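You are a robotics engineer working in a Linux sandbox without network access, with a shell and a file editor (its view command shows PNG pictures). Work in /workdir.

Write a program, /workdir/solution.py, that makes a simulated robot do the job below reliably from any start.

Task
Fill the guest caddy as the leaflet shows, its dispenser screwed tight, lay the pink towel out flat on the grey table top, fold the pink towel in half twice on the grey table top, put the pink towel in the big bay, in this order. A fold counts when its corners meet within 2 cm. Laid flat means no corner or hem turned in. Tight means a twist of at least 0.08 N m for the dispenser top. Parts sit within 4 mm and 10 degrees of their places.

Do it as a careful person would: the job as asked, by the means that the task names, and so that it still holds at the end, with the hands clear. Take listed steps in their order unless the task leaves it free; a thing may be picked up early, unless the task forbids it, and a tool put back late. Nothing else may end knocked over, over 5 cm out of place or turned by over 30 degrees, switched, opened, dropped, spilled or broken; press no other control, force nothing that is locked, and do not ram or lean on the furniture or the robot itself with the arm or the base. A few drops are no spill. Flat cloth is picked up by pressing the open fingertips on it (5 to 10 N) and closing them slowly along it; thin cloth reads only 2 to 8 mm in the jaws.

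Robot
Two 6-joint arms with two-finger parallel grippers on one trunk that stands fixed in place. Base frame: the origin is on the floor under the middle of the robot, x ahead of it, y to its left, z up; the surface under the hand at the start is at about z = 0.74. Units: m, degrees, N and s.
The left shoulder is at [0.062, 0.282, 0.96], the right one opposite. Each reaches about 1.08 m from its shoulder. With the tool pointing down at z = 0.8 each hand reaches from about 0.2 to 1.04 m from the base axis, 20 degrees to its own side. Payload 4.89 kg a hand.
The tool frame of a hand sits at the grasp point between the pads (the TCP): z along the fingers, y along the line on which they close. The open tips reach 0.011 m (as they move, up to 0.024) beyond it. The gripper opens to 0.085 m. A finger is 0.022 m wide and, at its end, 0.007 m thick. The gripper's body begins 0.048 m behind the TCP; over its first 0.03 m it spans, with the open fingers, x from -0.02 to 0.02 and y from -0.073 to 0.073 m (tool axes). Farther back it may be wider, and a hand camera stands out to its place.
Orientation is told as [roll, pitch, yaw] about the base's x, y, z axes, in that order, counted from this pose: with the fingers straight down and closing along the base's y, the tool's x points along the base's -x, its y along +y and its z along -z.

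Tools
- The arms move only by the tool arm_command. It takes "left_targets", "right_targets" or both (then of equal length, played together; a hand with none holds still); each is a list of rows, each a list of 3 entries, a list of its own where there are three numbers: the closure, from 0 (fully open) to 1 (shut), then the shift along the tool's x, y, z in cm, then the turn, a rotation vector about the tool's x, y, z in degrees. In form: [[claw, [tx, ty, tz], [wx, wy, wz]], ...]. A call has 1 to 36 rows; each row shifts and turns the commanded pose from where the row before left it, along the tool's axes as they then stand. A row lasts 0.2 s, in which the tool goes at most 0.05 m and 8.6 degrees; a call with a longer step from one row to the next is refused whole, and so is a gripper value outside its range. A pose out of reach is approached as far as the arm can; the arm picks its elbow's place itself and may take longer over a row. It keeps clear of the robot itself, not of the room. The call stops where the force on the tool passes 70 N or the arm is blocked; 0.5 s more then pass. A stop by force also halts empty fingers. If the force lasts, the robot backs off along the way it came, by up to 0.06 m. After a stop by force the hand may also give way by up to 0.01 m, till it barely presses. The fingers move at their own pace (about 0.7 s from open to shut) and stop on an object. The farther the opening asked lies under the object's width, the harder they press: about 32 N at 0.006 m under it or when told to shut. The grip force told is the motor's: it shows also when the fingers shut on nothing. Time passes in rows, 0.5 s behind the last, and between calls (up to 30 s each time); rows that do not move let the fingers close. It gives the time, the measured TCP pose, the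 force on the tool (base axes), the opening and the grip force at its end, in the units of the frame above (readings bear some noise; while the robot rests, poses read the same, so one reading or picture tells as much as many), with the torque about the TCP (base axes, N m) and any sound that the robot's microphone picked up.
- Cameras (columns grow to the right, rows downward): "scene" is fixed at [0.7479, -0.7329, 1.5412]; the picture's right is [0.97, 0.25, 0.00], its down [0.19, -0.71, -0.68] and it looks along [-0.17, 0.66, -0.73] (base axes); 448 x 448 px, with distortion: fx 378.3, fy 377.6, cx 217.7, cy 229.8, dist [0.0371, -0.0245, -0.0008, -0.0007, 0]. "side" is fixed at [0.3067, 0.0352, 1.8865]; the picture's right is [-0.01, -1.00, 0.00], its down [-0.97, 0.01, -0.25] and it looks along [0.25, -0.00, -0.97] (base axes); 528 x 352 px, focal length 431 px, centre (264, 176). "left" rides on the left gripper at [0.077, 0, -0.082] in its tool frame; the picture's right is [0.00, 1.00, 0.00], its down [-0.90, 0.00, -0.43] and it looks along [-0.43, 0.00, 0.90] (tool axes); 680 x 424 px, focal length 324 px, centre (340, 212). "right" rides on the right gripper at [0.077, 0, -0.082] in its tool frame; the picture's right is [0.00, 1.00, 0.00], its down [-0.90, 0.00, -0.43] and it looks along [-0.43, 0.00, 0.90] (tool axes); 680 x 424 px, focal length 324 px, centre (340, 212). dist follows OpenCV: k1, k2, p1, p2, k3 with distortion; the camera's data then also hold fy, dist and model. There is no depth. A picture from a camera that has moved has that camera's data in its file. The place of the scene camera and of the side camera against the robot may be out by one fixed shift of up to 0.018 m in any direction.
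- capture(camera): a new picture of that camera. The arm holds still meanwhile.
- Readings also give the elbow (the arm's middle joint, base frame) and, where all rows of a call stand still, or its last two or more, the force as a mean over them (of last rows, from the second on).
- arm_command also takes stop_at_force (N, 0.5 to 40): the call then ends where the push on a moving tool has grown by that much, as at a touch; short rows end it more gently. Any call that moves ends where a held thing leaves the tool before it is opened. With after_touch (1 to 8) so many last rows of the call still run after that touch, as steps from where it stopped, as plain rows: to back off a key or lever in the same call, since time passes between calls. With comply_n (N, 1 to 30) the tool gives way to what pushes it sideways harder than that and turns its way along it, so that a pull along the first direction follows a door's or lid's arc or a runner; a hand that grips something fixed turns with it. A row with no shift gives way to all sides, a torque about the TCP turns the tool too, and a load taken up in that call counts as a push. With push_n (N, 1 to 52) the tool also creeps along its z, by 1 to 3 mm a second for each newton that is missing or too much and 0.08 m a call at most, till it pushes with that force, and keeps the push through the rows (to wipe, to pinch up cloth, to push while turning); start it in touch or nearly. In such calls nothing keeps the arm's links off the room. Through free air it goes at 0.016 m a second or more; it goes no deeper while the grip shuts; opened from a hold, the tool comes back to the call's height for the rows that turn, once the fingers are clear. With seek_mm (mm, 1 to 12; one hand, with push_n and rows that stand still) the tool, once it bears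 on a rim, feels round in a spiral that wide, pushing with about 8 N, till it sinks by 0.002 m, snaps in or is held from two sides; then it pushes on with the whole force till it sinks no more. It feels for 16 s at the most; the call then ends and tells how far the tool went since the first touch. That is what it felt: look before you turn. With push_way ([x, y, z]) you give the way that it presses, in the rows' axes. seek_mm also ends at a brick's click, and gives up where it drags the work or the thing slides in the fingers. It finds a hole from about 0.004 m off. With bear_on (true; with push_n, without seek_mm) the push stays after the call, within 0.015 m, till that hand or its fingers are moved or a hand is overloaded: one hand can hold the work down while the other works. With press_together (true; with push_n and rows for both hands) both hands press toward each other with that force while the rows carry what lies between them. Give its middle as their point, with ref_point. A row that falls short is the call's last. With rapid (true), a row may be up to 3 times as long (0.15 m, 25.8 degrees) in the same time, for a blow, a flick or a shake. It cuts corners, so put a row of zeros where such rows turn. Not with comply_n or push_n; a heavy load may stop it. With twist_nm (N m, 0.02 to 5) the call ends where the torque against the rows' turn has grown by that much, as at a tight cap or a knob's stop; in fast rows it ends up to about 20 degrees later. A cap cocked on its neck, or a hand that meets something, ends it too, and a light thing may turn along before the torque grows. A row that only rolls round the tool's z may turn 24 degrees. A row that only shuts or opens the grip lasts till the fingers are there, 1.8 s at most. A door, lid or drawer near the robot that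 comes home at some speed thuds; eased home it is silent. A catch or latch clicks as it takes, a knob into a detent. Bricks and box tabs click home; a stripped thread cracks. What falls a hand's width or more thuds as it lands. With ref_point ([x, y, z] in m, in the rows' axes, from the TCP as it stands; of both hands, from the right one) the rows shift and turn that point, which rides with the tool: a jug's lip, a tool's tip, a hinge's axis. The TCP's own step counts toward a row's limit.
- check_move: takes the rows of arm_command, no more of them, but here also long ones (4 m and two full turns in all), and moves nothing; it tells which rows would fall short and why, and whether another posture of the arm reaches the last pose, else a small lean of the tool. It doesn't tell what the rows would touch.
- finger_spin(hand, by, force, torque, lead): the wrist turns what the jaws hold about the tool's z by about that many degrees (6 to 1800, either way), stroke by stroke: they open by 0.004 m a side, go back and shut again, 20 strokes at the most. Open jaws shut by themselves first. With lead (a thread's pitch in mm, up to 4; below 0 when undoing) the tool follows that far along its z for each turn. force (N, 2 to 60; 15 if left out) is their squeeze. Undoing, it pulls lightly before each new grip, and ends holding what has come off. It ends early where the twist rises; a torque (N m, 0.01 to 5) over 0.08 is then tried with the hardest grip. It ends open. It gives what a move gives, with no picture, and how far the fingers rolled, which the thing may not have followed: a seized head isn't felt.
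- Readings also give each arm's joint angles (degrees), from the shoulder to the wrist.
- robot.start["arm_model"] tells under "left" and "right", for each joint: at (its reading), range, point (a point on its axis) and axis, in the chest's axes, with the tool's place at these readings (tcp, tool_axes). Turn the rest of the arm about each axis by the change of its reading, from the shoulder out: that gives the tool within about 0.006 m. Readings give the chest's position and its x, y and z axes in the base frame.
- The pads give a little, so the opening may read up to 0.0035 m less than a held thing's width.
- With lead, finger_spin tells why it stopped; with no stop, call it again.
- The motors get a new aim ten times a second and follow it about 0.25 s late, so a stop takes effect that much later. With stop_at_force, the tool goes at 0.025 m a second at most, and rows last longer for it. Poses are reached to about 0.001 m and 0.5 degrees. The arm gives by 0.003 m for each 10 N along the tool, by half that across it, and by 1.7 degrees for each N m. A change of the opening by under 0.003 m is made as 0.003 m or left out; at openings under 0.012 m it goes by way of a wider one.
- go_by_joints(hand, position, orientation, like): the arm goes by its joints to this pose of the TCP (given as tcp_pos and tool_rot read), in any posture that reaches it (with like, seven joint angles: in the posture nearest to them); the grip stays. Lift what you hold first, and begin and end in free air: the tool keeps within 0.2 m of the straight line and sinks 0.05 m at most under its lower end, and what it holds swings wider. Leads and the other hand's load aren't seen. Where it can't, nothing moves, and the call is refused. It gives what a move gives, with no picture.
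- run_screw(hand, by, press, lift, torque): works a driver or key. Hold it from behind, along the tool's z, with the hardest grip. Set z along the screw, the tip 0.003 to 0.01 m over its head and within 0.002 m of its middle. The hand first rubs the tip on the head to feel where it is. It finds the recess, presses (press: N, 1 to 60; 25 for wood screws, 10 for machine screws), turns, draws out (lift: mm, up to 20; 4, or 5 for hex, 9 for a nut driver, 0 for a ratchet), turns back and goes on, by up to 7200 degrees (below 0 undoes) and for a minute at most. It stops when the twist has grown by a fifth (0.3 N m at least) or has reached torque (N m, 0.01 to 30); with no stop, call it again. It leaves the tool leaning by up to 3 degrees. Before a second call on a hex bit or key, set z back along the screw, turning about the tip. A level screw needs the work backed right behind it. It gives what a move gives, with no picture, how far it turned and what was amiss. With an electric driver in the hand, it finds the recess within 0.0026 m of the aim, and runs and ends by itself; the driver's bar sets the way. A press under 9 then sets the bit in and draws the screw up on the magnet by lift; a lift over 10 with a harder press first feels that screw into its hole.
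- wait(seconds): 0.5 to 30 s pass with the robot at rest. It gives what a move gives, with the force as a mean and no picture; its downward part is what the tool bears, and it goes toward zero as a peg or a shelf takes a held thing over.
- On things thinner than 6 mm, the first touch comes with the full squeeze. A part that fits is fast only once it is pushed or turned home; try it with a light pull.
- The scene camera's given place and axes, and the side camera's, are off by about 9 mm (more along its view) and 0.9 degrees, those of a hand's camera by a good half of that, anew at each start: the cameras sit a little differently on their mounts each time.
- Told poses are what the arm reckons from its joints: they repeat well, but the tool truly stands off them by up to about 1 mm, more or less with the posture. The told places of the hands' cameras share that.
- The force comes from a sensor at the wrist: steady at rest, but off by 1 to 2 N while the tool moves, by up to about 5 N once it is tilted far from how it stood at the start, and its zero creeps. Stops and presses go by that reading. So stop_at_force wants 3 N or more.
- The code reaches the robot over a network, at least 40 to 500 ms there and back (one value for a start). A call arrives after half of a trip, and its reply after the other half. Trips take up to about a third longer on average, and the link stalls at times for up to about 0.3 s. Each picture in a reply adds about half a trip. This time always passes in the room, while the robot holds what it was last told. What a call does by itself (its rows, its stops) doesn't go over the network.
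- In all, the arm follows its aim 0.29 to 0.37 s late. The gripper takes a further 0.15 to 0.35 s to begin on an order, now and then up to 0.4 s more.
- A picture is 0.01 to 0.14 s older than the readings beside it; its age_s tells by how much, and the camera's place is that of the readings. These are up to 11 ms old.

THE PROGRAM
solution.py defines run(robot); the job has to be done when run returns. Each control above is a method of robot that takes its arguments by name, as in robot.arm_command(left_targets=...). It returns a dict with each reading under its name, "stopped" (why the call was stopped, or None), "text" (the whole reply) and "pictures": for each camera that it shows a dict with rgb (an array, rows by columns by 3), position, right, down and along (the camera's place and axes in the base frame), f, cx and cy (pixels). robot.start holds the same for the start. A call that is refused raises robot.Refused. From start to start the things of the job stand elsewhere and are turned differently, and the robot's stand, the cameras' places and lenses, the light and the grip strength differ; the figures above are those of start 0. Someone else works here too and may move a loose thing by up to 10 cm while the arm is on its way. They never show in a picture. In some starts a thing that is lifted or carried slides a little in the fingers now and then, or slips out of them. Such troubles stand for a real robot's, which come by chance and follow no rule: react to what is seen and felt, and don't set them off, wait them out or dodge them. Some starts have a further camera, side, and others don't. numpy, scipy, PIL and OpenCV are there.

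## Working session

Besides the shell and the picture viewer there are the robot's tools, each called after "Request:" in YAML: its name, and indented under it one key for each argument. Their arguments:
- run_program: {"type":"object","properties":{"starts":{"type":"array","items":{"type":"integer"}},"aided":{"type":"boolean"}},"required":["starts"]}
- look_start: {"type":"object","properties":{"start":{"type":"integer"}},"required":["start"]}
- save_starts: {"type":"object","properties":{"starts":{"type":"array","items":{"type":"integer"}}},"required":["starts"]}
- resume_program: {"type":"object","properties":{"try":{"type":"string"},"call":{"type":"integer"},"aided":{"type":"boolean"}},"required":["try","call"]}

Start 0 reads:
time_s: 0.0
left_tcp_pos: [0.5927, 0.2957, 1.0212]
left_tool_rot: [0.0, 0.0, 0.1]
left_ft_force: [0.0, 0.0, 0.0]
left_torque: [0.0, 0.0, 0.0]
left_finger_gap: 0.0852
left_finger_force: 0.0
left_joint angles: [-1.1, 7.7, 0.0, 99.9, 107.5, 90.0, -0.9]
left_elbow: [0.1169, 0.414, 1.3811]
right_tcp_pos: [0.6272, -0.2798, 1.0575]
right_tool_rot: [0.0, 0.0, 0.0]
right_ft_force: [0.0, 0.0, 0.0]
right_torque: [0.0, 0.0, 0.0]
right_finger_gap: 0.0852
right_finger_force: 0.1
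right_joint angles: [0.6, 11.4, 0.0, 89.9, 101.4, 90.0, 0.6]
right_elbow: [0.144, -0.4118, 1.3771]
chest position: [0.0, -0.0001, 0.9599]
chest axes: [[1.0, 0.0, 0.0], [0.0, 1.0, 0.0], [0.0, 0.0, 1.0]]
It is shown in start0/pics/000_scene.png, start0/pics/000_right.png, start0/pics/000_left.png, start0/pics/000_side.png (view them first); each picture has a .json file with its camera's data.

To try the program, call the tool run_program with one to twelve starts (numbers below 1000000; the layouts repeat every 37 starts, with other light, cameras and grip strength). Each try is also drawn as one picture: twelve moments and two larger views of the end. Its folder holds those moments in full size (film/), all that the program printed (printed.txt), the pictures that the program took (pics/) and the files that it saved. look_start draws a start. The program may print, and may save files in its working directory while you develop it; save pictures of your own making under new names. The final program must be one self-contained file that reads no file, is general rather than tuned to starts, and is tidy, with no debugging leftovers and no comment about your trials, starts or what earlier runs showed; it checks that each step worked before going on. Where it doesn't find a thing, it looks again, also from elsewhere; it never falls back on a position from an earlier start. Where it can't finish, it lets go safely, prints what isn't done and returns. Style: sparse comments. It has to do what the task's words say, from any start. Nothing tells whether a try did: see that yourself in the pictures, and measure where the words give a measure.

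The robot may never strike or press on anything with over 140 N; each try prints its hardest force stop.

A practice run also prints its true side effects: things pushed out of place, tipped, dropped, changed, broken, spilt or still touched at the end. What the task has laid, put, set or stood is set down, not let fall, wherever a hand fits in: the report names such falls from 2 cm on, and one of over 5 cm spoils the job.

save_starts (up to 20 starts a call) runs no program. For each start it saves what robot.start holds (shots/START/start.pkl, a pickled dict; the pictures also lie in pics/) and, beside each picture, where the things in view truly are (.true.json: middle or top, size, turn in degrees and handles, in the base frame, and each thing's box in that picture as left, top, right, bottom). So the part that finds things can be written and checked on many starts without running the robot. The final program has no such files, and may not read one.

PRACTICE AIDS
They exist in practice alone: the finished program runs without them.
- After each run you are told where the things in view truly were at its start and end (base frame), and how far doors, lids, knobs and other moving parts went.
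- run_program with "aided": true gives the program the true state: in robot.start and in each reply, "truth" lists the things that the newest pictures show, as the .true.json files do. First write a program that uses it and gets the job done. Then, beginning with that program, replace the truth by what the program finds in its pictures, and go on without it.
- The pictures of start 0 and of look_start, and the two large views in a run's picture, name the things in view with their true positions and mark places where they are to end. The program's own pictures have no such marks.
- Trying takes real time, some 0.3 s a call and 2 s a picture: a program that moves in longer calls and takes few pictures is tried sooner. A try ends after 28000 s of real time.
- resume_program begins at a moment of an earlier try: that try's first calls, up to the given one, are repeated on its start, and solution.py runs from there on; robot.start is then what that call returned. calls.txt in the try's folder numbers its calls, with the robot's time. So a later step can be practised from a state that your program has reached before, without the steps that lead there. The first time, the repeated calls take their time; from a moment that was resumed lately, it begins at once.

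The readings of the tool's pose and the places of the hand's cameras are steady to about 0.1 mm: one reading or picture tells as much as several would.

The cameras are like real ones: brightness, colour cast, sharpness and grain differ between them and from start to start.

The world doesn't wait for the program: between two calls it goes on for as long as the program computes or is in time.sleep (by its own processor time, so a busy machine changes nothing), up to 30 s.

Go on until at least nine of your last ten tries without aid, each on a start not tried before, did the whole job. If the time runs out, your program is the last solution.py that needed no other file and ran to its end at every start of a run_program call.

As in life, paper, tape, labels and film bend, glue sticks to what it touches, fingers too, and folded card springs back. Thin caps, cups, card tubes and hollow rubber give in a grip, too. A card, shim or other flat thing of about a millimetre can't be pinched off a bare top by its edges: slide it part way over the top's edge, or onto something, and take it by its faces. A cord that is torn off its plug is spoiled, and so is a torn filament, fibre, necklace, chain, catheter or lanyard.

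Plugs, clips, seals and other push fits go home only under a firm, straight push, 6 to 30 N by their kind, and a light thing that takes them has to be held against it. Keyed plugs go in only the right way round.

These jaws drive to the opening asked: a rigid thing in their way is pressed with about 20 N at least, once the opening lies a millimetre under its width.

```bash
cd /workdir; ls -laR . | head -50; cat start0/pics/*.json; nproc; free -g; python3 -c "import cv2, scipy, numpy, sys; print(cv2.__version__, scipy.__version__, numpy.__version__, sys.version)"
```

```text
.:
total 16
drwxr-xr-x  4 agent agent 4096 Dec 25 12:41 .
drwxr-xr-x 22 root  root  4096 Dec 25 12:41 ..
drwxr-xr-x  2 agent agent 4096 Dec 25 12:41 pics
drwxr-xr-x  3 agent agent 4096 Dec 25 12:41 start0

./pics:
total 8
drwxr-xr-x 2 agent agent 4096 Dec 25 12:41 .
drwxr-xr-x 4 agent agent 4096 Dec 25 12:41 ..

./start0:
total 12
drwxr-xr-x 3 agent agent 4096 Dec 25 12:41 .
drwxr-xr-x 4 agent agent 4096 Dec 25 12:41 ..
drwxr-xr-x 2 agent agent 4096 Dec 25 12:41 pics

./start0/pics:
total 1308
drwxr-xr-x 2 agent agent   4096 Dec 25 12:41 .
drwxr-xr-x 3 agent agent   4096 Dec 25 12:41 ..
-rw-r--r-- 1 agent agent    196 Jan  1  1970 000_left.json
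-rw-r--r-- 1 agent agent 344510 Jan  1  1970 000_left.png
-rw-r--r-- 1 agent agent    194 Jan  1  1970 000_right.json
-rw-r--r-- 1 agent agent 372479 Jan  1  1970 000_right.png
-rw-r--r-- 1 agent agent    274 Jan  1  1970 000_scene.json
-rw-r--r-- 1 agent agent 299192 Jan  1  1970 000_scene.png
-rw-r--r-- 1 agent agent    199 Jan  1  1970 000_side.json
-rw-r--r-- 1 agent agent 288840 Jan  1  1970 000_side.png
{"position": [0.5171, 0.2964, 1.1026], "right": [-0.0021, 1.0, -0.0007], "down": [0.9024, 0.0021, 0.4308], "along": [0.4308, 0.0003, -0.9024], "f": 323.7, "cx": 340.0, "cy": 212.0, "age_s": 0.056}{"position": [0.5498, -0.2805, 1.1381], "right": [0.0002, 1.0, 0.0001], "down": [0.9023, -0.0002, 0.4311], "along": [0.4311, -0.0, -0.9023], "f": 323.7, "cx": 340.0, "cy": 212.0, "age_s": 0.043}{"position": [0.7479, -0.7329, 1.5412], "right": [0.9673, 0.2536, 0.0], "down": [0.1861, -0.71, -0.6792], "along": [-0.1722, 0.657, -0.734], "f": 378.3, "cx": 217.7, "cy": 229.8, "fy": 377.6, "dist": [0.0371, -0.0245, -0.0008, -0.0007, 0], "model": "radial", "age_s": 0.115}{"position": [0.3067, 0.0352, 1.8865], "right": [-0.0139, -0.9999, 0.0], "down": [-0.9685, 0.0135, -0.2485], "along": [0.2485, -0.0035, -0.9686], "f": 430.6, "cx": 264.0, "cy": 176.0, "age_s": 0.115}2
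               total        used        free      shared  buff/cache   available
Mem:               3           0           3           0           0           3
Swap:              0           0           0
4.12.0 1.16.1 2.3.5 3.13.15 (main, Aug  5 2026, 12:25:43) [GCC 15.3.0]
```

View /workdir/start0/pics/000_scene.png

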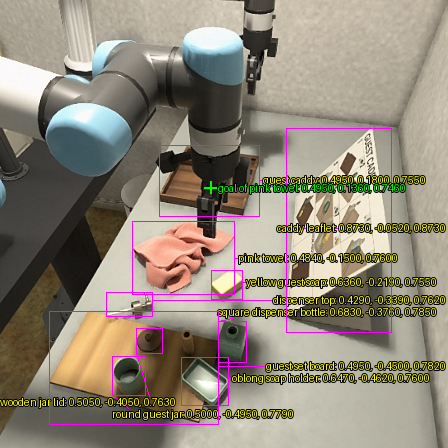

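View /workdir/start0/pics/000_right.png

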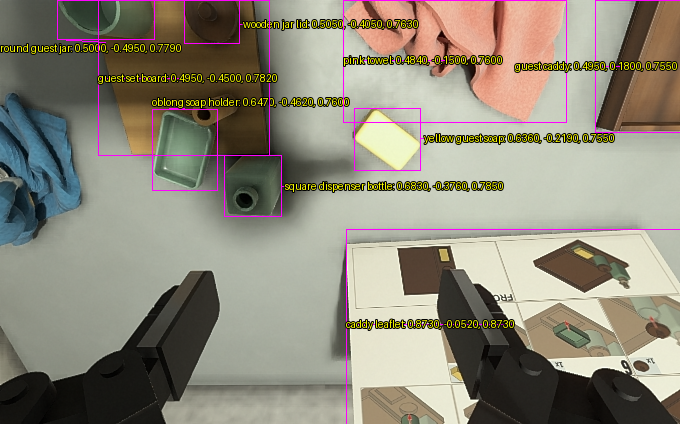

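View /workdir/start0/pics/000_left.png

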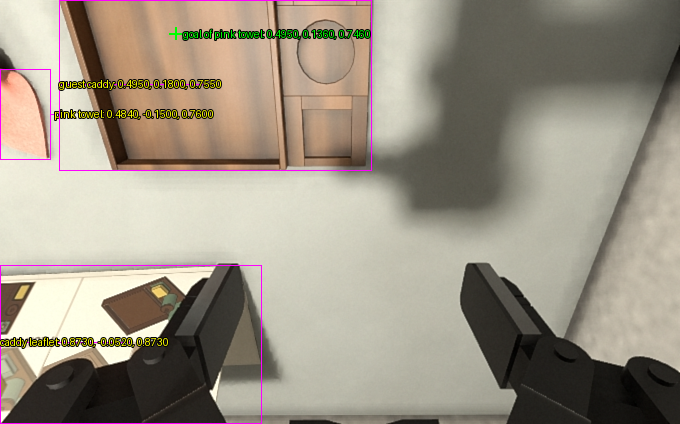

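View /workdir/start0/pics/000_side.png

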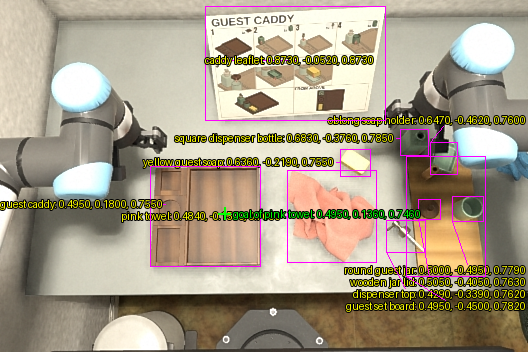

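Request:
save_starts:
  starts: [0,1,2,3,4,5,6,7,8,9,10,11,12,13,14,15,16,17,18,19]

```text
shots/0: start.pkl, pics/000_scene.true.json, pics/000_right.true.json, pics/000_left.true.json, pics/000_side.true.json
shots/1: start.pkl, pics/000_scene.true.json, pics/000_right.true.json, pics/000_left.true.json, pics/000_side.true.json
shots/2: start.pkl, pics/000_scene.true.json, pics/000_right.true.json, pics/000_left.true.json, pics/000_side.true.json
shots/3: start.pkl, pics/000_scene.true.json, pics/000_right.true.json, pics/000_left.true.json, pics/000_side.true.json
shots/4: start.pkl, pics/000_scene.true.json, pics/000_right.true.json, pics/000_left.true.json, pics/000_side.true.json
shots/5: start.pkl, pics/000_scene.true.json, pics/000_right.true.json, pics/000_left.true.json, pics/000_side.true.json
shots/6: start.pkl, pics/000_scene.true.json, pics/000_right.true.json, pics/000_left.true.json, pics/000_side.true.json
shots/7: start.pkl, pics/000_scene.true.json, pics/000_right.true.json, pics/000_left.true.json, pics/000_side.true.json
shots/8: start.pkl, pics/000_scene.true.json, pics/000_right.true.json, pics/000_left.true.json, pics/000_side.true.json
shots/9: start.pkl, pics/000_scene.true.json, pics/000_right.true.json, pics/000_left.true.json, pics/000_side.true.json
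shots/10: start.pkl, pics/000_scene.true.json, pics/000_right.true.json, pics/000_left.true.json, pics/000_side.true.json
shots/11: start.pkl, pics/000_scene.true.json, pics/000_right.true.json, pics/000_left.true.json, pics/000_side.true.json
shots/12: start.pkl, pics/000_scene.true.json, pics/000_right.true.json, pics/000_left.true.json, pics/000_side.true.json
shots/13: start.pkl, pics/000_scene.true.json, pics/000_right.true.json, pics/000_left.true.json, pics/000_side.true.json
shots/14: start.pkl, pics/000_scene.true.json, pics/000_right.true.json, pics/000_left.true.json, pics/000_side.true.json
shots/15: start.pkl, pics/000_scene.true.json, pics/000_right.true.json, pics/000_left.true.json, pics/000_side.true.json
shots/16: start.pkl, pics/000_scene.true.json, pics/000_right.true.json, pics/000_left.true.json, pics/000_side.true.json
shots/17: start.pkl, pics/000_scene.true.json, pics/000_right.true.json, pics/000_left.true.json, pics/000_side.true.json
shots/18: start.pkl, pics/000_scene.true.json, pics/000_right.true.json, pics/000_left.true.json, pics/000_side.true.json
shots/19: start.pkl, pics/000_scene.true.json, pics/000_right.true.json, pics/000_left.true.json, pics/000_side.true.json
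```

Request:
save_starts:
  starts: [20,21,22,23,24,25,26,27,28,29,30,31,32,33,34,35,36,37,38,39]

```text
shots/20: start.pkl, pics/000_scene.true.json, pics/000_right.true.json, pics/000_left.true.json, pics/000_side.true.json
shots/21: start.pkl, pics/000_scene.true.json, pics/000_right.true.json, pics/000_left.true.json, pics/000_side.true.json
shots/22: start.pkl, pics/000_scene.true.json, pics/000_right.true.json, pics/000_left.true.json, pics/000_side.true.json
shots/23: start.pkl, pics/000_scene.true.json, pics/000_right.true.json, pics/000_left.true.json, pics/000_side.true.json
shots/24: start.pkl, pics/000_scene.true.json, pics/000_right.true.json, pics/000_left.true.json, pics/000_side.true.json
shots/25: start.pkl, pics/000_scene.true.json, pics/000_right.true.json, pics/000_left.true.json, pics/000_side.true.json
shots/26: start.pkl, pics/000_scene.true.json, pics/000_right.true.json, pics/000_left.true.json, pics/000_side.true.json
shots/27: start.pkl, pics/000_scene.true.json, pics/000_right.true.json, pics/000_left.true.json, pics/000_side.true.json
shots/28: start.pkl, pics/000_scene.true.json, pics/000_right.true.json, pics/000_left.true.json, pics/000_side.true.json
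shots/29: start.pkl, pics/000_scene.true.json, pics/000_right.true.json, pics/000_left.true.json, pics/000_side.true.json
shots/30: start.pkl, pics/000_scene.true.json, pics/000_right.true.json, pics/000_left.true.json, pics/000_side.true.json
shots/31: start.pkl, pics/000_scene.true.json, pics/000_right.true.json, pics/000_left.true.json, pics/000_side.true.json
shots/32: start.pkl, pics/000_scene.true.json, pics/000_right.true.json, pics/000_left.true.json, pics/000_side.true.json
shots/33: start.pkl, pics/000_scene.true.json, pics/000_right.true.json, pics/000_left.true.json, pics/000_side.true.json
shots/34: start.pkl, pics/000_scene.true.json, pics/000_right.true.json, pics/000_left.true.json, pics/000_side.true.json
shots/35: start.pkl, pics/000_scene.true.json, pics/000_right.true.json, pics/000_left.true.json, pics/000_side.true.json
shots/36: start.pkl, pics/000_scene.true.json, pics/000_right.true.json, pics/000_left.true.json, pics/000_side.true.json
shots/37: start.pkl, pics/000_scene.true.json, pics/000_right.true.json, pics/000_left.true.json, pics/000_side.true.json
shots/38: start.pkl, pics/000_scene.true.json, pics/000_right.true.json, pics/000_left.true.json, pics/000_side.true.json
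shots/39: start.pkl, pics/000_scene.true.json, pics/000_right.true.json, pics/000_left.true.json, pics/000_side.true.json
```

```bash
cd /workdir; ls shots/0 shots/0/pics; cat shots/0/pics/000_side.true.json; echo; python3 -c "
import pickle
d=pickle.load(open('shots/0/start.pkl','rb'))
for k,v in d.items():
    if k=='pictures':
        for c,p in v.items(): print(c,{a:(b if a!='rgb' else b.shape) for a,b in p.items()})
    else: print(k,repr(v))
"
```

```text
shots/0:
pics
start.pkl

shots/0/pics:
000_left.json
000_left.png
000_left.true.json
000_right.json
000_right.png
000_right.true.json
000_scene.json
000_scene.png
000_scene.true.json
000_side.json
000_side.png
000_side.true.json
{"time_s": 0.0, "things": [{"name": "square dispenser bottle", "centre": [0.683, -0.376, 0.785], "size": [0.05, 0.05, 0.091], "yaw": -3.0, "tilt": 0, "foot_top_z": [0.74, 0.831], "box": [400, 129, 428, 155]}, {"name": "round guest jar", "centre": [0.5, -0.495, 0.779], "size": [0.054, 0.054, 0.06], "yaw": 90.0, "tilt": 0, "foot_top_z": [0.749, 0.809], "box": [452, 196, 483, 221]}, {"name": "wooden jar lid", "centre": [0.505, -0.405, 0.763], "size": [0.054, 0.054, 0.029], "yaw": 90.0, "tilt": 0, "foot_top_z": [0.749, 0.778], "box": [418, 199, 440, 219]}, {"name": "oblong soap holder", "centre": [0.647, -0.462, 0.76], "size": [0.056, 0.084, 0.022], "yaw": 67.0, "tilt": 0, "foot_top_z": [0.749, 0.771], "box": [430, 142, 457, 174]}, {"name": "yellow guest soap", "centre": [0.636, -0.219, 0.755], "size": [0.043, 0.071, 0.03], "yaw": 144.0, "tilt": 0, "foot_top_z": [0.74, 0.77], "box": [340, 149, 370, 176]}, {"name": "dispenser top", "centre": [0.429, -0.339, 0.762], "size": [0.032, 0.048, 0.105], "yaw": -3.0, "tilt": 103, "foot_top_z": [0.731, 0.794], "box": [386, 220, 425, 252]}, {"name": "pink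 towel", "centre": [0.484, -0.15, 0.76], "corners": [[0.373, -0.176, 0.768], [0.505, -0.271, 0.745], [0.618, -0.049, 0.743], [0.443, -0.048, 0.743]], "top_z": 0.793, "own_corners": [[0.505, -0.271, 0.745], [0.561, -0.171, 0.749], [0.618, -0.049, 0.743], [0.467, -0.234, 0.793]], "lies_open": 0.3, "box": [287, 170, 376, 262]}, {"name": "grey table top", "top": [0.695, -0.1, 0.74], "size": [1.46, 0.78], "yaw": -90.0}, {"name": "big bay", "top": [0.495, 0.136, 0.746], "size": [0.176, 0.244], "yaw": -90.0}, {"name": "guest caddy", "centre": [0.495, 0.18, 0.755], "size": [0.28, 0.26, 0.03], "yaw": -90.0, "tilt": 0, "foot_top_z": [0.74, 0.77], "box": [150, 166, 260, 266]}, {"name": "guest set board", "centre": [0.495, -0.45, 0.782], "size": [0.17, 0.32, 0.085], "yaw": -90.0, "tilt": 0, "foot_top_z": [0.74, 0.825], "box": [406, 156, 485, 276]}, {"name": "caddy leaflet", "centre": [0.873, -0.052, 0.873], "size": [0.42, 0.193, 0.265], "yaw": -87.0, "tilt": 0, "foot_top_z": [0.74, 1.005], "box": [205, 6, 385, 120]}]}
stopped None
text 'time_s: 0.0\nleft_tcp_pos: [0.5927, 0.2957, 1.0212]\nleft_tool_rot: [0.0, 0.0, 0.1]\nleft_ft_force: [0.0, 0.0, 0.0]\nleft_torque: [0.0, 0.0, 0.0]\nleft_finger_gap: 0.0852\nleft_finger_force: 0.0\nleft_joint angles: [-1.1, 7.7, 0.0, 99.9, 107.5, 90.0, -0.9]\nleft_elbow: [0.1169, 0.414, 1.3811]\nright_tcp_pos: [0.6272, -0.2798, 1.0575]\nright_tool_rot: [0.0, 0.0, 0.0]\nright_ft_force: [0.0, 0.0, 0.0]\nright_torque: [0.0, 0.0, 0.0]\nright_finger_gap: 0.0852\nright_finger_force: 0.1\nright_joint angles: [0.6, 11.4, 0.0, 89.9, 101.4, 90.0, 0.6]\nright_elbow: [0.144, -0.4118, 1.3771]\nchest position: [0.0, -0.0001, 0.9599]\nchest axes: [[1.0, 0.0, 0.0], [0.0, 1.0, 0.0], [0.0, 0.0, 1.0]]'
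time_s 0.0
left_tcp_pos [0.5927, 0.2957, 1.0212]
left_tool_rot [0.0, 0.0, 0.1]
left_ft_force [0.0, 0.0, 0.0]
left_torque [0.0, 0.0, 0.0]
left_finger_gap 0.0852
left_finger_force 0.0
left_joint angles [-1.1, 7.7, 0.0, 99.9, 107.5, 90.0, -0.9]
left_elbow [0.1169, 0.414, 1.3811]
right_tcp_pos [0.6272, -0.2798, 1.0575]
right_tool_rot [0.0, 0.0, 0.0]
right_ft_force [0.0, 0.0, 0.0]
right_torque [0.0, 0.0, 0.0]
right_finger_gap 0.0852
right_finger_force 0.1
right_joint angles [0.6, 11.4, 0.0, 89.9, 101.4, 90.0, 0.6]
right_elbow [0.144, -0.4118, 1.3771]
chest position [0.0, -0.0001, 0.9599]
chest axes [[1.0, 0.0, 0.0], [0.0, 1.0, 0.0], [0.0, 0.0, 1.0]]
scene {'position': array([ 0.7479, -0.7329,  1.5412]), 'right': array([0.9673, 0.2536, 0.    ]), 'down': array([ 0.1861, -0.71  , -0.6792]), 'along': array([-0.1722,  0.657 , -0.734 ]), 'f': 378.3, 'cx': 217.7, 'cy': 229.8, 'fy': 377.6, 'dist': array([ 0.0371, -0.0245, -0.0008, -0.0007,  0.    ]), 'model': 'radial', 'age_s': 0.115, 'rgb': (448, 448, 3)}
right {'position': array([ 0.5498, -0.2805,  1.1381]), 'right': array([2.e-04, 1.e+00, 1.e-04]), 'down': array([ 9.023e-01, -2.000e-04,  4.311e-01]), 'along': array([ 0.4311, -0.    , -0.9023]), 'f': 323.7, 'cx': 340.0, 'cy': 212.0, 'age_s': 0.043, 'rgb': (424, 680, 3)}
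left {'position': array([0.5171, 0.2964, 1.1026]), 'right': array([-2.1e-03,  1.0e+00, -7.0e-04]), 'down': array([0.9024, 0.0021, 0.4308]), 'along': array([ 4.308e-01,  3.000e-04, -9.024e-01]), 'f': 323.7, 'cx': 340.0, 'cy': 212.0, 'age_s': 0.056, 'rgb': (424, 680, 3)}
side {'position': array([0.3067, 0.0352, 1.8865]), 'right': array([-0.0139, -0.9999,  0.    ]), 'down': array([-0.9685,  0.0135, -0.2485]), 'along': array([ 0.2485, -0.0035, -0.9686]), 'f': 430.6, 'cx': 264.0, 'cy': 176.0, 'age_s': 0.115, 'rgb': (352, 528, 3)}
arm_model {'left': {'at': [-1.07, 7.65, 0.0, 99.9, 107.54, 89.97, -0.93], 'range': [[-170.0, 170.0], [-95.0, 112.0], [0.0, 0.0], [2.0, 164.0], [-66.0, 273.0], [-170.0, 170.0], [-175.0, 175.0]], 'point': [[0.06, 0.42, 0.0], [0.0626, 0.282, 0.0], [0.0626, 0.282, 0.0], [0.1167, 0.4141, 0.4212], [0.4904, 0.421, 0.303], [0.4928, 0.2941, 0.303], [0.5928, 0.2959, 0.203]], 'axis': [[0.0, 0.0, -1.0], [-0.0187, 0.9998, 0.0], [0.0, 0.0, 0.0], [-0.0187, 0.9998, 0.0], [0.0187, -0.9998, 0.0], [0.9998, 0.0187, -0.0001], [0.0001, 0.0005, 1.0]], 'slides': [False, False, False, False, False, False, False], 'tcp': [0.5928, 0.2958, 0.061], 'tool_axes': [[-1.0, -0.0026, 0.0001], [-0.0026, 1.0, -0.0005], [-0.0001, -0.0005, -1.0]]}, 'right': {'at': [0.6, 11.43, 0.0, 89.93, 101.38, 89.99, 0.6], 'range': [[-170.0, 170.0], [-95.0, 112.0], [0.0, 0.0], [2.0, 164.0], [-66.0, 273.0], [-170.0, 170.0], [-175.0, 175.0]], 'point': [[0.06, -0.42, 0.0], [0.0586, -0.282, 0.0], [0.0586, -0.282, 0.0], [0.1442, -0.4121, 0.4166], [0.5285, -0.4081, 0.3393], [0.5271, -0.2811, 0.3393], [0.6271, -0.28, 0.2393]], 'axis': [[0.0, 0.0, 1.0], [-0.0105, 0.9999, 0.0], [0.0, 0.0, 0.0], [-0.0105, 0.9999, 0.0], [0.0105, -0.9999, 0.0], [-0.9999, -0.0105, -0.0003], [0.0003, 0.0002, -1.0]], 'slides': [False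, False, False, False, False, False, False], 'tcp': [0.6272, -0.28, 0.0973], 'tool_axes': [[-1.0, -0.0001, -0.0003], [-0.0001, 1.0, 0.0002], [0.0003, 0.0002, -1.0]]}}
```

```bash
cd /workdir; mkdir -p tools v; cat > tools/mont.py <<'E'
import sys, cv2, numpy as np
def montage(files, cols, out, scale=1.0, labels=None):
    ims=[cv2.imread(f) if isinstance(f,str) else f for f in files]
    ims=[cv2.resize(i,None,fx=scale,fy=scale,interpolation=cv2.INTER_AREA if scale<1 else cv2.INTER_CUBIC) for i in ims]
    h=max(i.shape[0] for i in ims); w=max(i.shape[1] for i in ims)
    rows=(len(ims)+cols-1)//cols
    M=np.zeros((rows*h,cols*w,3),np.uint8)
    for k,i in enumerate(ims):
        r,c=divmod(k,cols); M[r*h:r*h+i.shape[0],c*w:c*w+i.shape[1]]=i
        if labels: cv2.putText(M,str(labels[k]),(c*w+3,r*h+16),0,0.55,(0,0,255),2)
    cv2.imwrite(out,M)
if __name__=='__main__':
    out,cols,scale=sys.argv[1],int(sys.argv[2]),float(sys.argv[3])
    fs=sys.argv[4:]
    montage(fs,cols,out,scale,[f.replace('/pics','').replace('.png','')[-18:] for f in fs])
E
python3 tools/mont.py v/a.png 3 1 $(for i in 0 1 2 3 4 5 6 7 8 9 10 11; do echo shots/$i/pics/000_side.png; done); ls shots/*/pics/000_side.png | wc -l
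```

```text
40
```

View /workdir/v/a.png

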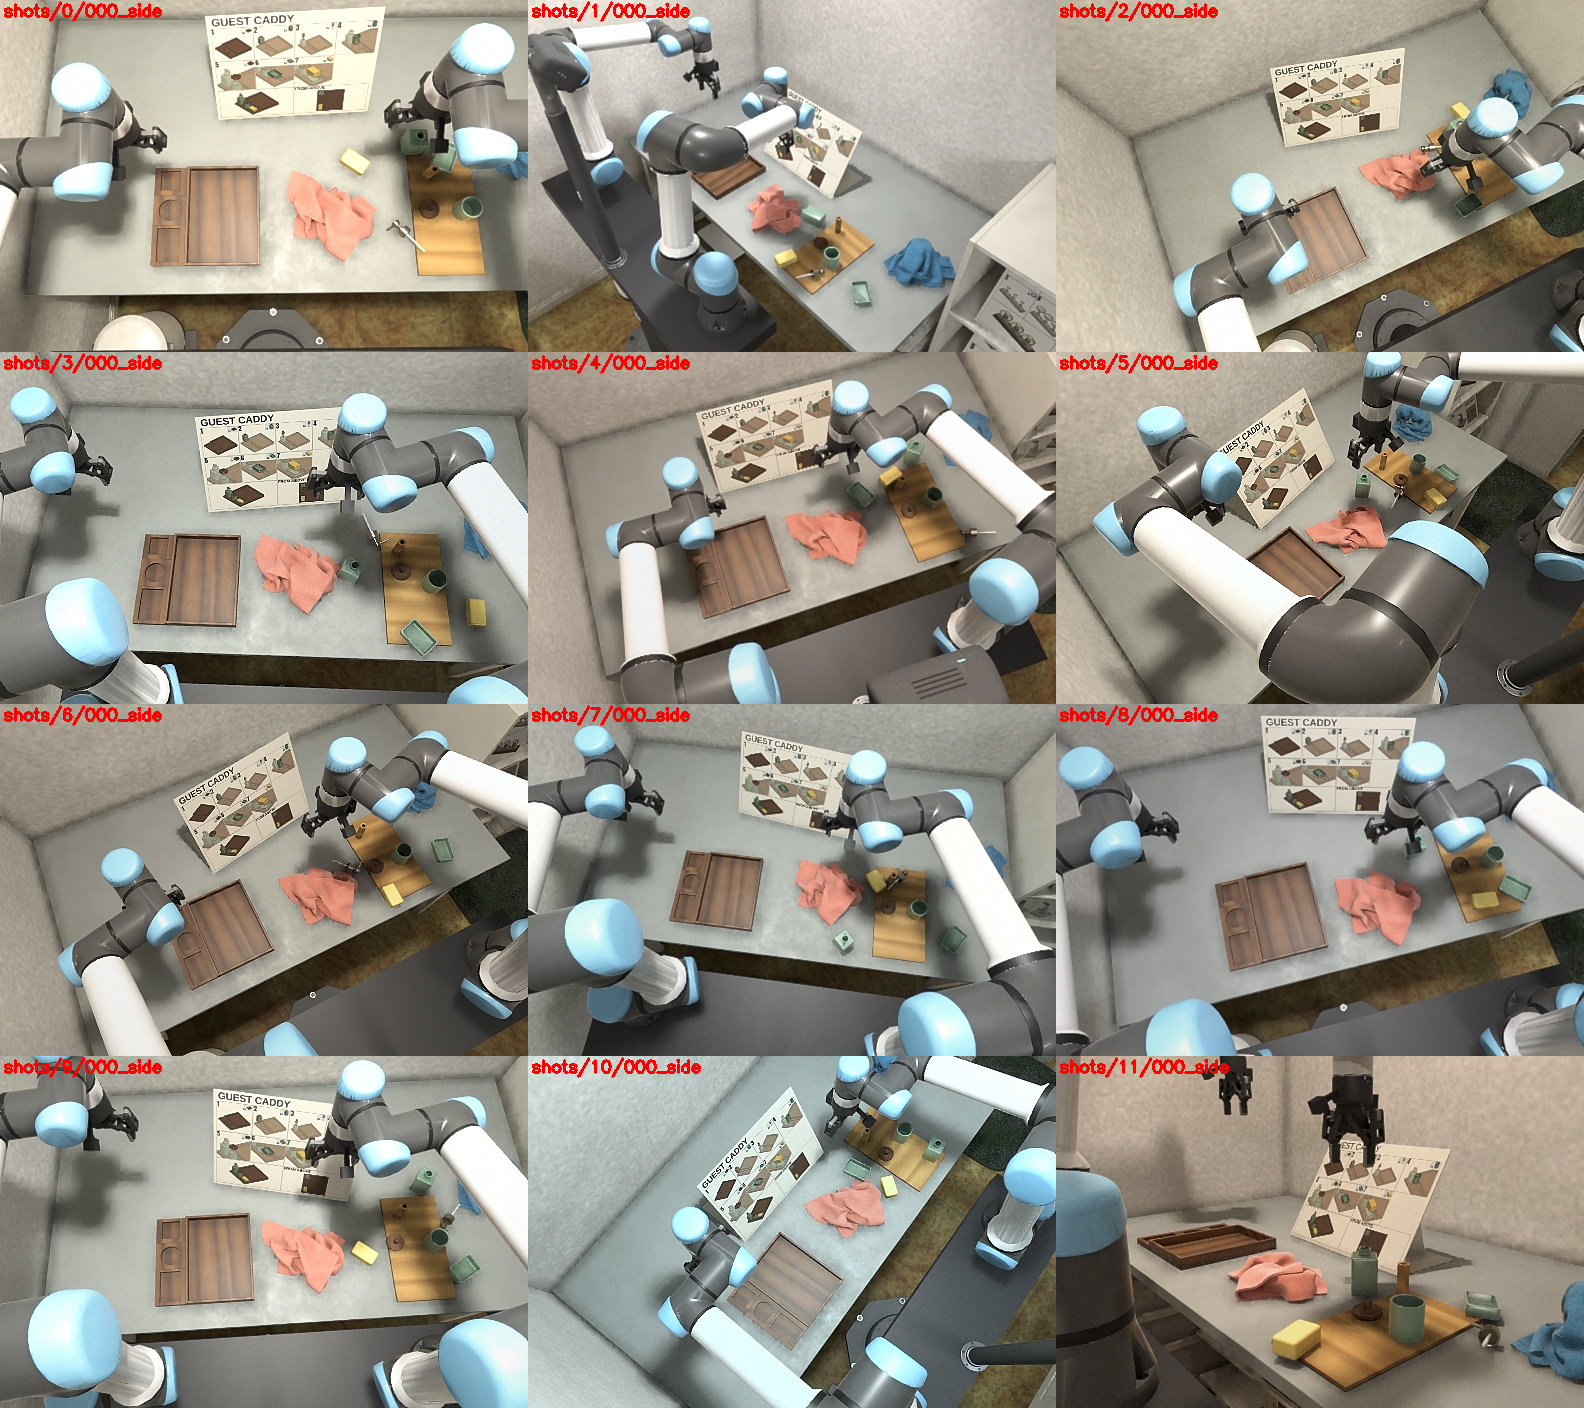

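```bash
cd /workdir; cat > tools/tr.py <<'E'
import json,glob,pickle
def truth(s):
    T={}
    for f in glob.glob(f'/workdir/shots/{s}/pics/*.true.json'):
        for t in json.load(open(f))['things']: T[t['name']]=t
    return T
E
python3 - <<'E'
import sys; sys.path.insert(0,'tools')
from tr import *
names=set()
for s in range(40): names|=set(truth(s))
for n in sorted(names):
    print('==',n)
    for s in range(40):
        t=truth(s).get(n)
        if t is None: print(s,None); continue
        if n in('grey table top','big bay') and s>12: continue
        if n=='pink towel': print(s,t['centre'],t['own_corners'],t['top_z'],t['lies_open']); continue
        print(s,t.get('centre',t.get('top')),t['size'] if s<3 else '',t['yaw'],t.get('tilt'),t.get('foot_top_z'),{k:v for k,v in t.items() if k not in('name','centre','top','size','yaw','tilt','foot_top_z','box')} or '')
E
```

```text
== big bay
0 [0.495, 0.136, 0.746] [0.176, 0.244] -90.0 None None 
1 [0.495, 0.136, 0.746] [0.176, 0.244] -90.0 None None 
2 [0.545, 0.186, 0.746] [0.176, 0.244] -90.0 None None 
3 [0.445, 0.236, 0.746]  -90.0 None None 
4 [0.445, 0.186, 0.746]  -90.0 None None 
5 [0.545, 0.186, 0.746]  -90.0 None None 
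6 [0.495, 0.236, 0.746]  -90.0 None None 
7 [0.445, 0.236, 0.746]  -90.0 None None 
8 [0.495, 0.136, 0.746]  -90.0 None None 
9 [0.395, 0.136, 0.746]  -90.0 None None 
10 [0.495, 0.136, 0.746]  -90.0 None None 
11 [0.495, 0.136, 0.746]  -90.0 None None 
12 [0.395, 0.186, 0.746]  -90.0 None None 
== blue t-shirt
0 None
1 None
2 None
3 None
4 None
5 None
6 None
7 None
8 None
9 None
10 None
11 None
12 None
13 None
14 None
15 None
16 NoneTraceback (most recent call last):
  File "<stdin>", line 12, in <module>
KeyError: 'yaw'
```

```bash
cd /workdir; python3 - <<'E'
import sys; sys.path.insert(0,'tools')
from tr import *
import numpy as np
names=set()
for s in range(40): names|=set(truth(s))
print(names)
def f(t):
    if t is None: return '      -      '
    c=t.get('centre',t.get('top'))
    return '%4d %4d %3d %4s'%(c[0]*1000,c[1]*1000,c[2]*1000,int(t.get('yaw',999)))
N=['guest caddy','guest set board','square dispenser bottle','round guest jar','wooden jar lid','oblong soap holder','yellow guest soap','dispenser top']
print(N)
for s in range(40):
    T=truth(s)
    print('%2d'%s,' | '.join(f(T.get(n)) for n in N),T.get('dispenser top',{}).get('tilt'))
for n in names:
    S=set(tuple(truth(s)[n].get('size',())) for s in range(40) if n in truth(s)); print(n,S if len(S)<5 else len(S), set(truth(s)[n].get('tilt') for s in range(40) if n in truth(s)))
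E
```

```text
{'guest set board', 'pink towel', 'wooden jar lid', 'yellow guest soap', 'guest caddy', 'dispenser top', 'square dispenser bottle', 'grey table top', 'caddy leaflet', 'round guest jar', 'blue t-shirt', 'big bay', 'oblong soap holder'}
['guest caddy', 'guest set board', 'square dispenser bottle', 'round guest jar', 'wooden jar lid', 'oblong soap holder', 'yellow guest soap', 'dispenser top']
 0  495  180 755  -90 |  495 -450 782  -90 |  683 -376 785   -3 |  500 -495 779   90 |  505 -405 763   90 |  647 -462 760   67 |  636 -219 755  144 |  429 -339 762   -3 103
 1  495  180 755  -90 |  495 -450 782  -90 |  573 -296 765 -167 |  469 -492 779 -153 |  505 -405 763   90 |  454 -643 751  -38 |  361 -375 764 -105 |  376 -477 768   23 103
 2  545  230 755  -90 |  568 -396 782  -86 |  686 -382 794 -173 |  576 -440 779   94 |  578 -333 763  -94 |  434 -294 757 -173 |  744 -453 762   94 |  657 -298 764   -7 99
 3  445  280 755  -90 |  445 -350 782  -90 |  474 -170 787   63 |  450 -395 779   90 |  484 -314 763 -150 |  301 -343 760  -48 |  373 -507 755   85 |  610 -242 762  163 103
 4  445  230 755  -90 |       -       |  625 -449 790  -45 |  457 -446 779   73 |  445 -364 763   91 |  551 -235 751  115 |  576 -349 764 -162 |  297 -545 762   26 103
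 5  545  230 755  -90 |  545 -400 782  -90 |  618 -211 785 -141 |  550 -445 779   90 |  555 -355 763   90 |  453 -509 756   84 |  410 -370 764   78 |  518 -278 754   80 84
 6  495  280 755  -90 |  495 -350 782  -90 |  666 -469 785  -19 |  463 -385 779   24 |  470 -294 763  107 |  421 -537 751   72 |  355 -282 764   87 |  520 -208 762 -178 103
 7  445  280 755  -90 |  445 -350 782  -90 |  314 -162 785 -137 |  450 -395 779   90 |  455 -305 763   90 |  372 -525 751 -126 |  541 -260 763  -57 |  556 -325 768    2 103
 8  495  180 755  -90 |  495 -450 782  -90 |  588 -283 785   88 |  500 -495 779   90 |  505 -405 763   90 |  395 -532 760  136 |  383 -429 764  174 |  679 -511 759  -52 103
 9  395  180 755  -90 |  395 -450 782  -90 |  591 -493 785   59 |  400 -495 779   90 |  408 -384 763   84 |  316 -568 756 -152 |  381 -288 755  141 |  478 -574 751 -127 85
10  495  180 755  -90 |  495 -450 782  -90 |  380 -500 794   98 |  500 -495 779   90 |  505 -405 763   90 |  551 -296 753  -82 |  428 -311 755 -129 |  656 -486 768 -155 103
11  495  180 755  -90 |  495 -450 782  -90 |  593 -309 785 -132 |  500 -495 779   90 |  505 -405 763   90 |  680 -513 757  -55 |  347 -416 764  -72 |  571 -584 762  -19 103
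12  395  230 755  -90 |       -       |  274 -206 785  -99 |  405 -447 779   90 |  375 -367 763  -56 |  301 -519 757 -149 |  536 -492 763   63 |  522 -337 774  132 122
13  445  230 755  -90 |       -       |  580 -515 790   12 |  450 -445 779   90 |  455 -355 763   90 |  323 -515 756 -116 |  335 -171 755 -117 |  611 -381 768 -122 103
14  395  180 755  -90 |  395 -450 782  -90 |  519 -239 785  -91 |  354 -487 779  -88 |  437 -409 763 -136 |  558 -533 760  106 |  294 -600 755  130 |  566 -421 762   19 103
15  595  230 755  -90 |  603 -389 782  -92 |  774 -260 765   51 |  607 -434 779   88 |  642 -331 763  149 |  472 -478 759   33 |  456 -321 764   37 |  540 -264 762  -13 103
16  445  180 755  -90 |  434 -449 782  -90 |  677 -445 785  -70 |  439 -494 779   90 |  480 -404 763 -134 |  372 -620 751  -75 |  342 -426 764 -107 |  569 -371 774   16 122
17  495  180 755  -90 |  495 -450 782  -90 |  724 -418 765  -95 |  500 -495 779   90 |  505 -405 763   90 |  470 -654 751   77 |  370 -403 764  -51 |  696 -515 754   -3 84
18  495  280 755  -90 |  491 -360 782  -92 |  620 -136 785   53 |  480 -394 779  149 |  502 -315 763   88 |  364 -430 760   86 |  372 -315 764   95 |  665 -389 762  -35 103
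19  545  230 755  -90 |  545 -400 782  -90 |  613 -558 785   15 |  592 -449 779  -63 |  555 -355 763   90 |  690 -341 760   20 |  653 -185 755    0 |  474 -296 762  -23 103
20  495  180 755  -90 |  495 -450 782  -90 |  622 -523 794 -134 |  500 -495 779   90 |  505 -405 763   90 |  639 -217 751  102 |  346 -570 760 -163 |  381 -359 768    6 103
21  495  180 755  -90 |  495 -450 782  -90 |  573 -569 785   24 |  500 -495 779   90 |  505 -405 763   90 |  467 -291 751   87 |  348 -569 760  145 |  590 -328 762   82 103
22  495  180 755  -90 |  495 -450 782  -90 |  640 -327 785   -7 |  535 -489 779  121 |  495 -391 763  -11 |  358 -566 756   -6 |  389 -459 764  100 |  741 -446 759 -122 103
23  445  230 755  -90 |  445 -400 782  -90 |  584 -479 794    2 |  465 -433 779  174 |  479 -342 763 -105 |  334 -380 760   10 |  349 -537 755  -96 |  559 -278 751   48 84
24  445  230 755  -90 |  445 -400 782  -90 |  508 -535 785   88 |  450 -445 779   90 |  455 -355 763   90 |  361 -425 760  -41 |  634 -257 755 -146 |  557 -409 768   77 103
25  445  230 755  -90 |  431 -398 782  -88 |  335 -175 785  117 |  438 -442 779   92 |  439 -352 763   92 |  589 -440 760 -179 |  369 -585 755  -85 |  332 -318 767   94 113
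26  445  180 755  -90 |  445 -450 782  -90 |  329 -481 794   95 |  450 -495 779   90 |  464 -409 763  -39 |  407 -654 751    2 |  583 -377 764 -152 |  597 -570 756   -4 95
27  495  180 755  -90 |  520 -453 782  -87 |  615 -616 768  -84 |  527 -498 779   93 |  528 -408 763   93 |  649 -349 758   30 |  344 -408 761   -9 |  692 -511 762  -54 103
28  395  180 755  -90 |       -       |  594 -492 789 -135 |  400 -495 779   90 |  421 -418 763   17 |  285 -523 760   35 |  322 -350 761   66 |  423 -319 762  158 103
29  495  180 755  -90 |  495 -450 782  -90 |  653 -286 785  169 |  500 -495 779   90 |  505 -405 763   90 |  379 -552 758  161 |  339 -372 764  165 |  658 -483 763  -22 96
30  545  230 755  -90 |  545 -400 782  -90 |  704 -400 794 -104 |  550 -445 779   90 |  541 -334 763  -89 |  460 -593 751    7 |  576 -580 755  175 |  475 -265 762 -149 103
31  445  230 755  -90 |  445 -400 782  -90 |  513 -217 787  176 |  450 -445 779   90 |  437 -366 763  128 |  298 -450 760   81 |  324 -296 761   44 |  343 -517 762  150 103
32  495  180 755  -90 |  479 -440 782  -95 |  369 -360 794   96 |  480 -485 779   85 |  516 -386 763 -130 |  370 -474 760  -95 |  658 -351 761  -71 |  376 -553 762  162 103
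33  595  230 755  -90 |  608 -401 782  -87 |  522 -487 794   77 |  616 -445 779   93 |  616 -355 763   93 |  793 -347 757   65 |  698 -464 764  -96 |  430 -325 762 -155 103
34  395  180 755  -90 |  412 -439 782  -89 |  553 -558 789  -66 |  417 -484 779   91 |  428 -404 763   69 |  307 -555 757  -28 |  569 -320 760 -148 |  333 -304 759   93 103
35       -       |       -       |  520 -498 794  -23 |  400 -495 779   90 |  405 -405 763   90 |  316 -654 751   -5 |  326 -335 760   27 |  526 -308 762 -177 103
36  495  180 755  -90 |  502 -457 782  -89 |  360 -420 794  122 |  487 -499 779  159 |  511 -412 763   91 |  607 -460 760   58 |  472 -314 757   -9 |  337 -581 759 -174 103
37  495  180 755  -90 |  495 -450 782  -90 |  683 -376 785   -3 |  500 -495 779   90 |  505 -405 763   90 |  647 -462 760   67 |  636 -219 755  144 |  429 -339 762   -3 103
38  495  180 755  -90 |  495 -450 782  -90 |  573 -296 765 -167 |  469 -492 779 -153 |  505 -405 763   90 |  454 -643 751  -38 |  361 -375 764 -105 |  376 -477 768   23 103
39  545  230 755  -90 |  568 -396 782  -86 |  686 -382 794 -173 |  576 -440 779   94 |  578 -333 763  -94 |  434 -294 757 -173 |  744 -453 762   94 |  657 -298 764   -7 99
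guest set board {(0.17, 0.32, 0.085)} {0}
pink towel {()} {None}
wooden jar lid {(0.054, 0.054, 0.029)} {0}
yellow guest soap {(0.043, 0.071, 0.03)} {0, 3, 7, 9, 10, 11, 12, 13, 14}
guest caddy {(0.28, 0.26, 0.03)} {0}
dispenser top {(0.032, 0.048, 0.105)} {96, 99, 103, 113, 84, 85, 122, 95}
square dispenser bottle {(0.05, 0.05, 0.091)} {0, 4, 7, 10, 12, 13, 86, 90}
grey table top {(1.46, 0.78)} {None}
caddy leaflet {(0.42, 0.193, 0.265)} {0}
round guest jar {(0.054, 0.054, 0.06)} {0}
blue t-shirt {()} {None}
big bay {(0.176, 0.244)} {None}
oblong soap holder {(0.056, 0.084, 0.022)} {0, 4, 6, 7, 8, 9, 10}
```

```bash
cd /workdir; python3 - <<'E'
import sys; sys.path.insert(0,'tools')
from tr import *
import numpy as np
for s in range(0,40):
    T=truth(s); t=T['pink towel']; d=pickle.load(open(f'shots/{s}/start.pkl','rb'))
    print(s,t['centre'],t['lies_open'],t['top_z'],'table',T['grey table top']['top'],T['grey table top']['yaw'],'leaf',T['caddy leaflet']['centre'][:2],T['caddy leaflet']['yaw'],np.round(d['left_tcp_pos'],2),np.round(d['right_tcp_pos'],2),np.round(d['pictures']['scene']['position'],2))
print([ (s,truth(s)['blue t-shirt']) for s in range(40) if 'blue t-shirt' in truth(s)][:2])
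E
```

```text
0 [0.484, -0.15, 0.76] 0.3 0.793 table [0.695, -0.1, 0.74] -90.0 leaf [0.873, -0.052] -87.0 [0.59 0.3  1.02] [ 0.63 -0.28  1.06] [ 0.75 -0.73  1.54]
1 [0.482, -0.168, 0.759] 0.33 0.797 table [0.695, -0.1, 0.74] -90.0 leaf [0.8, -0.059] -90.0 [0.54 0.27 1.07] [ 0.54 -0.14  1.03] [ 0.94 -0.78  1.63]Traceback (most recent call last):
  File "<stdin>", line 6, in <module>
KeyError: 'caddy leaflet'
```

```bash
cd /workdir; python3 - <<'E'
import sys; sys.path.insert(0,'tools')
from tr import *
import numpy as np
for s in range(0,37):
    T=truth(s); t=T['pink towel']; d=pickle.load(open(f'shots/{s}/start.pkl','rb'))
    L=T.get('caddy leaflet',{'centre':[0,0],'yaw':0})
    print(s,t['centre'][:2],t['lies_open'],'tab',T['grey table top']['top'],'leaf',L['centre'][:2],L['yaw'],np.round(d['left_tcp_pos'],2),np.round(d['right_tcp_pos'],2),'tilts',[T[n]['tilt'] for n in ('square dispenser bottle','oblong soap holder','yellow guest soap')])
print([ (s,truth(s)['blue t-shirt']) for s in range(40) if 'blue t-shirt' in truth(s)][:1])
E
```

```text
0 [0.484, -0.15] 0.3 tab [0.695, -0.1, 0.74] leaf [0.873, -0.052] -87.0 [0.59 0.3  1.02] [ 0.63 -0.28  1.06] tilts [0, 0, 0]
1 [0.482, -0.168] 0.33 tab [0.695, -0.1, 0.74] leaf [0.8, -0.059] -90.0 [0.54 0.27 1.07] [ 0.54 -0.14  1.03] tilts [90, 0, 0]
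2 [0.617, -0.16] 0.28 tab [0.745, -0.05, 0.74] leaf [0, 0] 0 [0.59 0.32 1.03] [ 0.54 -0.14  1.04] tilts [0, 8, 12]
3 [0.467, -0.028] 0.31 tab [0.645, 0.0, 0.74] leaf [0.776, 0.045] -84.0 [0.61 0.5  1.01] [ 0.55 -0.1   1.08] tilts [4, 0, 0]
4 [0.446, -0.097] 0.31 tab [0.645, -0.05, 0.74] leaf [0.794, -0.002] -92.0 [0.53 0.28 1.  ] [ 0.55 -0.12  1.09] tilts [10, 0, 0]
5 [0.521, -0.069] 0.31 tab [0.745, -0.05, 0.74] leaf [0.868, -0.033] -82.0 [0.65 0.35 1.07] [ 0.55 -0.11  1.04] tilts [0, 10, 0]
6 [0.45, -0.092] 0.33 tab [0.695, 0.0, 0.74] leaf [0.823, 0.021] -79.0 [0.54 0.39 0.99] [ 0.55 -0.1   1.04] tilts [0, 0, 0]
7 [0.481, -0.103] 0.33 tab [0.645, 0.0, 0.74] leaf [0.826, 0.044] -98.0 [0.58 0.48 1.01] [ 0.55 -0.11  1.06] tilts [0, 0, 13]
8 [0.438, -0.141] 0.33 tab [0.695, -0.1, 0.74] leaf [0.866, -0.112] -105.0 [0.64 0.39 1.04] [ 0.54 -0.16  1.02] tilts [0, 0, 0]
9 [0.388, -0.124] 0.29 tab [0.595, -0.1, 0.74] leaf [0.691, -0.079] -102.0 [0.61 0.35 1.08] [ 0.53 -0.17  1.04] tilts [0, 6, 0]
10 [0.482, -0.179] 0.3 tab [0.695, -0.1, 0.74] leaf [0.786, -0.079] -92.0 [0.67 0.26 1.06] [ 0.64 -0.28  1.01] tilts [0, 4, 0]
11 [0.488, -0.161] 0.32 tab [0.695, -0.1, 0.74] leaf [0.812, -0.094] -93.0 [0.68 0.31 1.08] [ 0.59 -0.27  1.  ] tilts [0, 7, 0]
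12 [0.44, -0.176] 0.32 tab [0.595, -0.05, 0.74] leaf [0.752, -0.09] -96.0 [0.67 0.33 1.02] [ 0.55 -0.12  1.08] tilts [0, 6, 14]
13 [0.477, -0.095] 0.3 tab [0.645, -0.05, 0.74] leaf [0.809, -0.077] -105.0 [0.58 0.3  1.06] [ 0.55 -0.09  1.08] tilts [13, 7, 0]
14 [0.361, -0.169] 0.3 tab [0.595, -0.1, 0.74] leaf [0.724, -0.104] -91.0 [0.67 0.31 1.01] [ 0.54 -0.15  0.99] tilts [0, 10, 0]
15 [0.641, -0.139] 0.29 tab [0.795, -0.05, 0.74] leaf [0.892, -0.01] -96.0 [0.5  0.33 1.08] [ 0.58 -0.19  1.06] tilts [90, 9, 0]
16 [0.477, -0.157] 0.31 tab [0.645, -0.1, 0.74] leaf [0.743, -0.09] -88.0 [0.55 0.28 1.03] [ 0.62 -0.21  1.01] tilts [0, 0, 0]
17 [0.528, -0.225] 0.3 tab [0.695, -0.1, 0.74] leaf [0, 0] 0 [0.54 0.26 0.98] [ 0.42 -0.6   0.99] tilts [90, 0, 0]
18 [0.466, -0.046] 0.3 tab [0.695, 0.0, 0.74] leaf [0.803, -0.03] -93.0 [0.58 0.44 1.06] [ 0.55 -0.08  1.02] tilts [0, 0, 0]
19 [0.564, -0.165] 0.28 tab [0.745, -0.05, 0.74] leaf [0.858, -0.035] -89.0 [0.56 0.32 1.08] [ 0.66 -0.24  1.07] tilts [0, 0, 0]
20 [0.491, -0.194] 0.3 tab [0.695, -0.1, 0.74] leaf [0, 0] 0 [0.62 0.28 1.06] [ 0.41 -0.61  1.03] tilts [0, 0, 7]
21 [0.555, -0.143] 0.34 tab [0.695, -0.1, 0.74] leaf [0.81, -0.138] -77.0 [0.72 0.31 1.  ] [ 0.53 -0.18  1.05] tilts [0, 0, 7]
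22 [0.442, -0.144] 0.3 tab [0.695, -0.1, 0.74] leaf [0.859, -0.062] -91.0 [0.69 0.4  1.06] [ 0.55 -0.24  1.02] tilts [0, 7, 0]
23 [0.463, -0.168] 0.32 tab [0.645, -0.05, 0.74] leaf [0.768, -0.001] -78.0 [0.63 0.29 1.03] [ 0.62 -0.25  1.06] tilts [0, 0, 0]
24 [0.465, -0.132] 0.3 tab [0.645, -0.05, 0.74] leaf [0.819, -0.042] -85.0 [0.6  0.37 1.05] [ 0.6  -0.19  1.07] tilts [0, 0, 0]
25 [0.491, -0.138] 0.3 tab [0.645, -0.05, 0.74] leaf [0.754, -0.053] -87.0 [0.51 0.24 1.04] [ 0.68 -0.22  1.03] tilts [0, 0, 0]
26 [0.416, -0.178] 0.3 tab [0.645, -0.1, 0.74] leaf [0.764, -0.096] -85.0 [0.65 0.31 1.02] [ 0.54 -0.14  1.05] tilts [0, 0, 0]
27 [0.513, -0.234] 0.33 tab [0.695, -0.1, 0.74] leaf [0.864, -0.122] -96.0 [0.58 0.22 1.05] [ 0.67 -0.28  0.99] tilts [86, 8, 14]
28 [0.352, -0.185] 0.29 tab [0.595, -0.1, 0.74] leaf [0.717, -0.079] -108.0 [0.62 0.29 1.02] [ 0.64 -0.19  1.08] tilts [7, 0, 11]
29 [0.548, -0.201] 0.33 tab [0.695, -0.1, 0.74] leaf [0.841, -0.067] -89.0 [0.6  0.3  1.08] [ 0.62 -0.15  1.01] tilts [0, 8, 0]
30 [0.515, -0.122] 0.3 tab [0.745, -0.05, 0.74] leaf [0, 0] 0 [0.51 0.23 1.07] [ 0.42 -0.58  1.09] tilts [0, 0, 0]
31 [0.483, -0.08] 0.31 tab [0.645, -0.05, 0.74] leaf [0.804, -0.016] -92.0 [0.5  0.35 1.02] [ 0.62 -0.17  1.01] tilts [4, 0, 9]
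32 [0.446, -0.168] 0.31 tab [0.695, -0.1, 0.74] leaf [0.85, -0.062] -87.0 [0.57 0.23 1.07] [ 0.57 -0.25  1.06] tilts [0, 0, 10]
33 [0.618, -0.184] 0.32 tab [0.795, -0.05, 0.74] leaf [0.907, -0.043] -77.0 [0.69 0.34 1.04] [ 0.54 -0.16  1.06] tilts [0, 7, 0]
34 [0.411, -0.194] 0.29 tab [0.595, -0.1, 0.74] leaf [0.769, -0.098] -95.0 [0.52 0.2  1.02] [ 0.54 -0.16  1.05] tilts [12, 7, 7]
35 [0.409, -0.244] 0.32 tab [0.595, -0.1, 0.74] leaf [0.746, -0.131] -95.0 [0.69 0.39 1.02] [ 0.64 -0.24  1.08] tilts [0, 0, 7]
36 [0.445, -0.204] 0.28 tab [0.695, -0.1, 0.74] leaf [0, 0] 0 [0.54 0.3  1.01] [ 0.41 -0.59  1.02] tilts [0, 0, 3]
[(17, {'name': 'blue t-shirt', 'centre': [0.683, -0.706, 0.772], 'corners': [[0.582, -0.655, 0.744], [0.73, -0.823, 0.748], [0.782, -0.74, 0.742], [0.612, -0.606, 0.744]], 'top_z': 0.851, 'own_corners': [[0.604, -0.71, 0.741], [0.676, -0.702, 0.741], [0.732, -0.804, 0.741], [0.628, -0.629, 0.741]], 'lies_open': 0.21, 'neck': [0.767, -0.729, 0.745]})]
```

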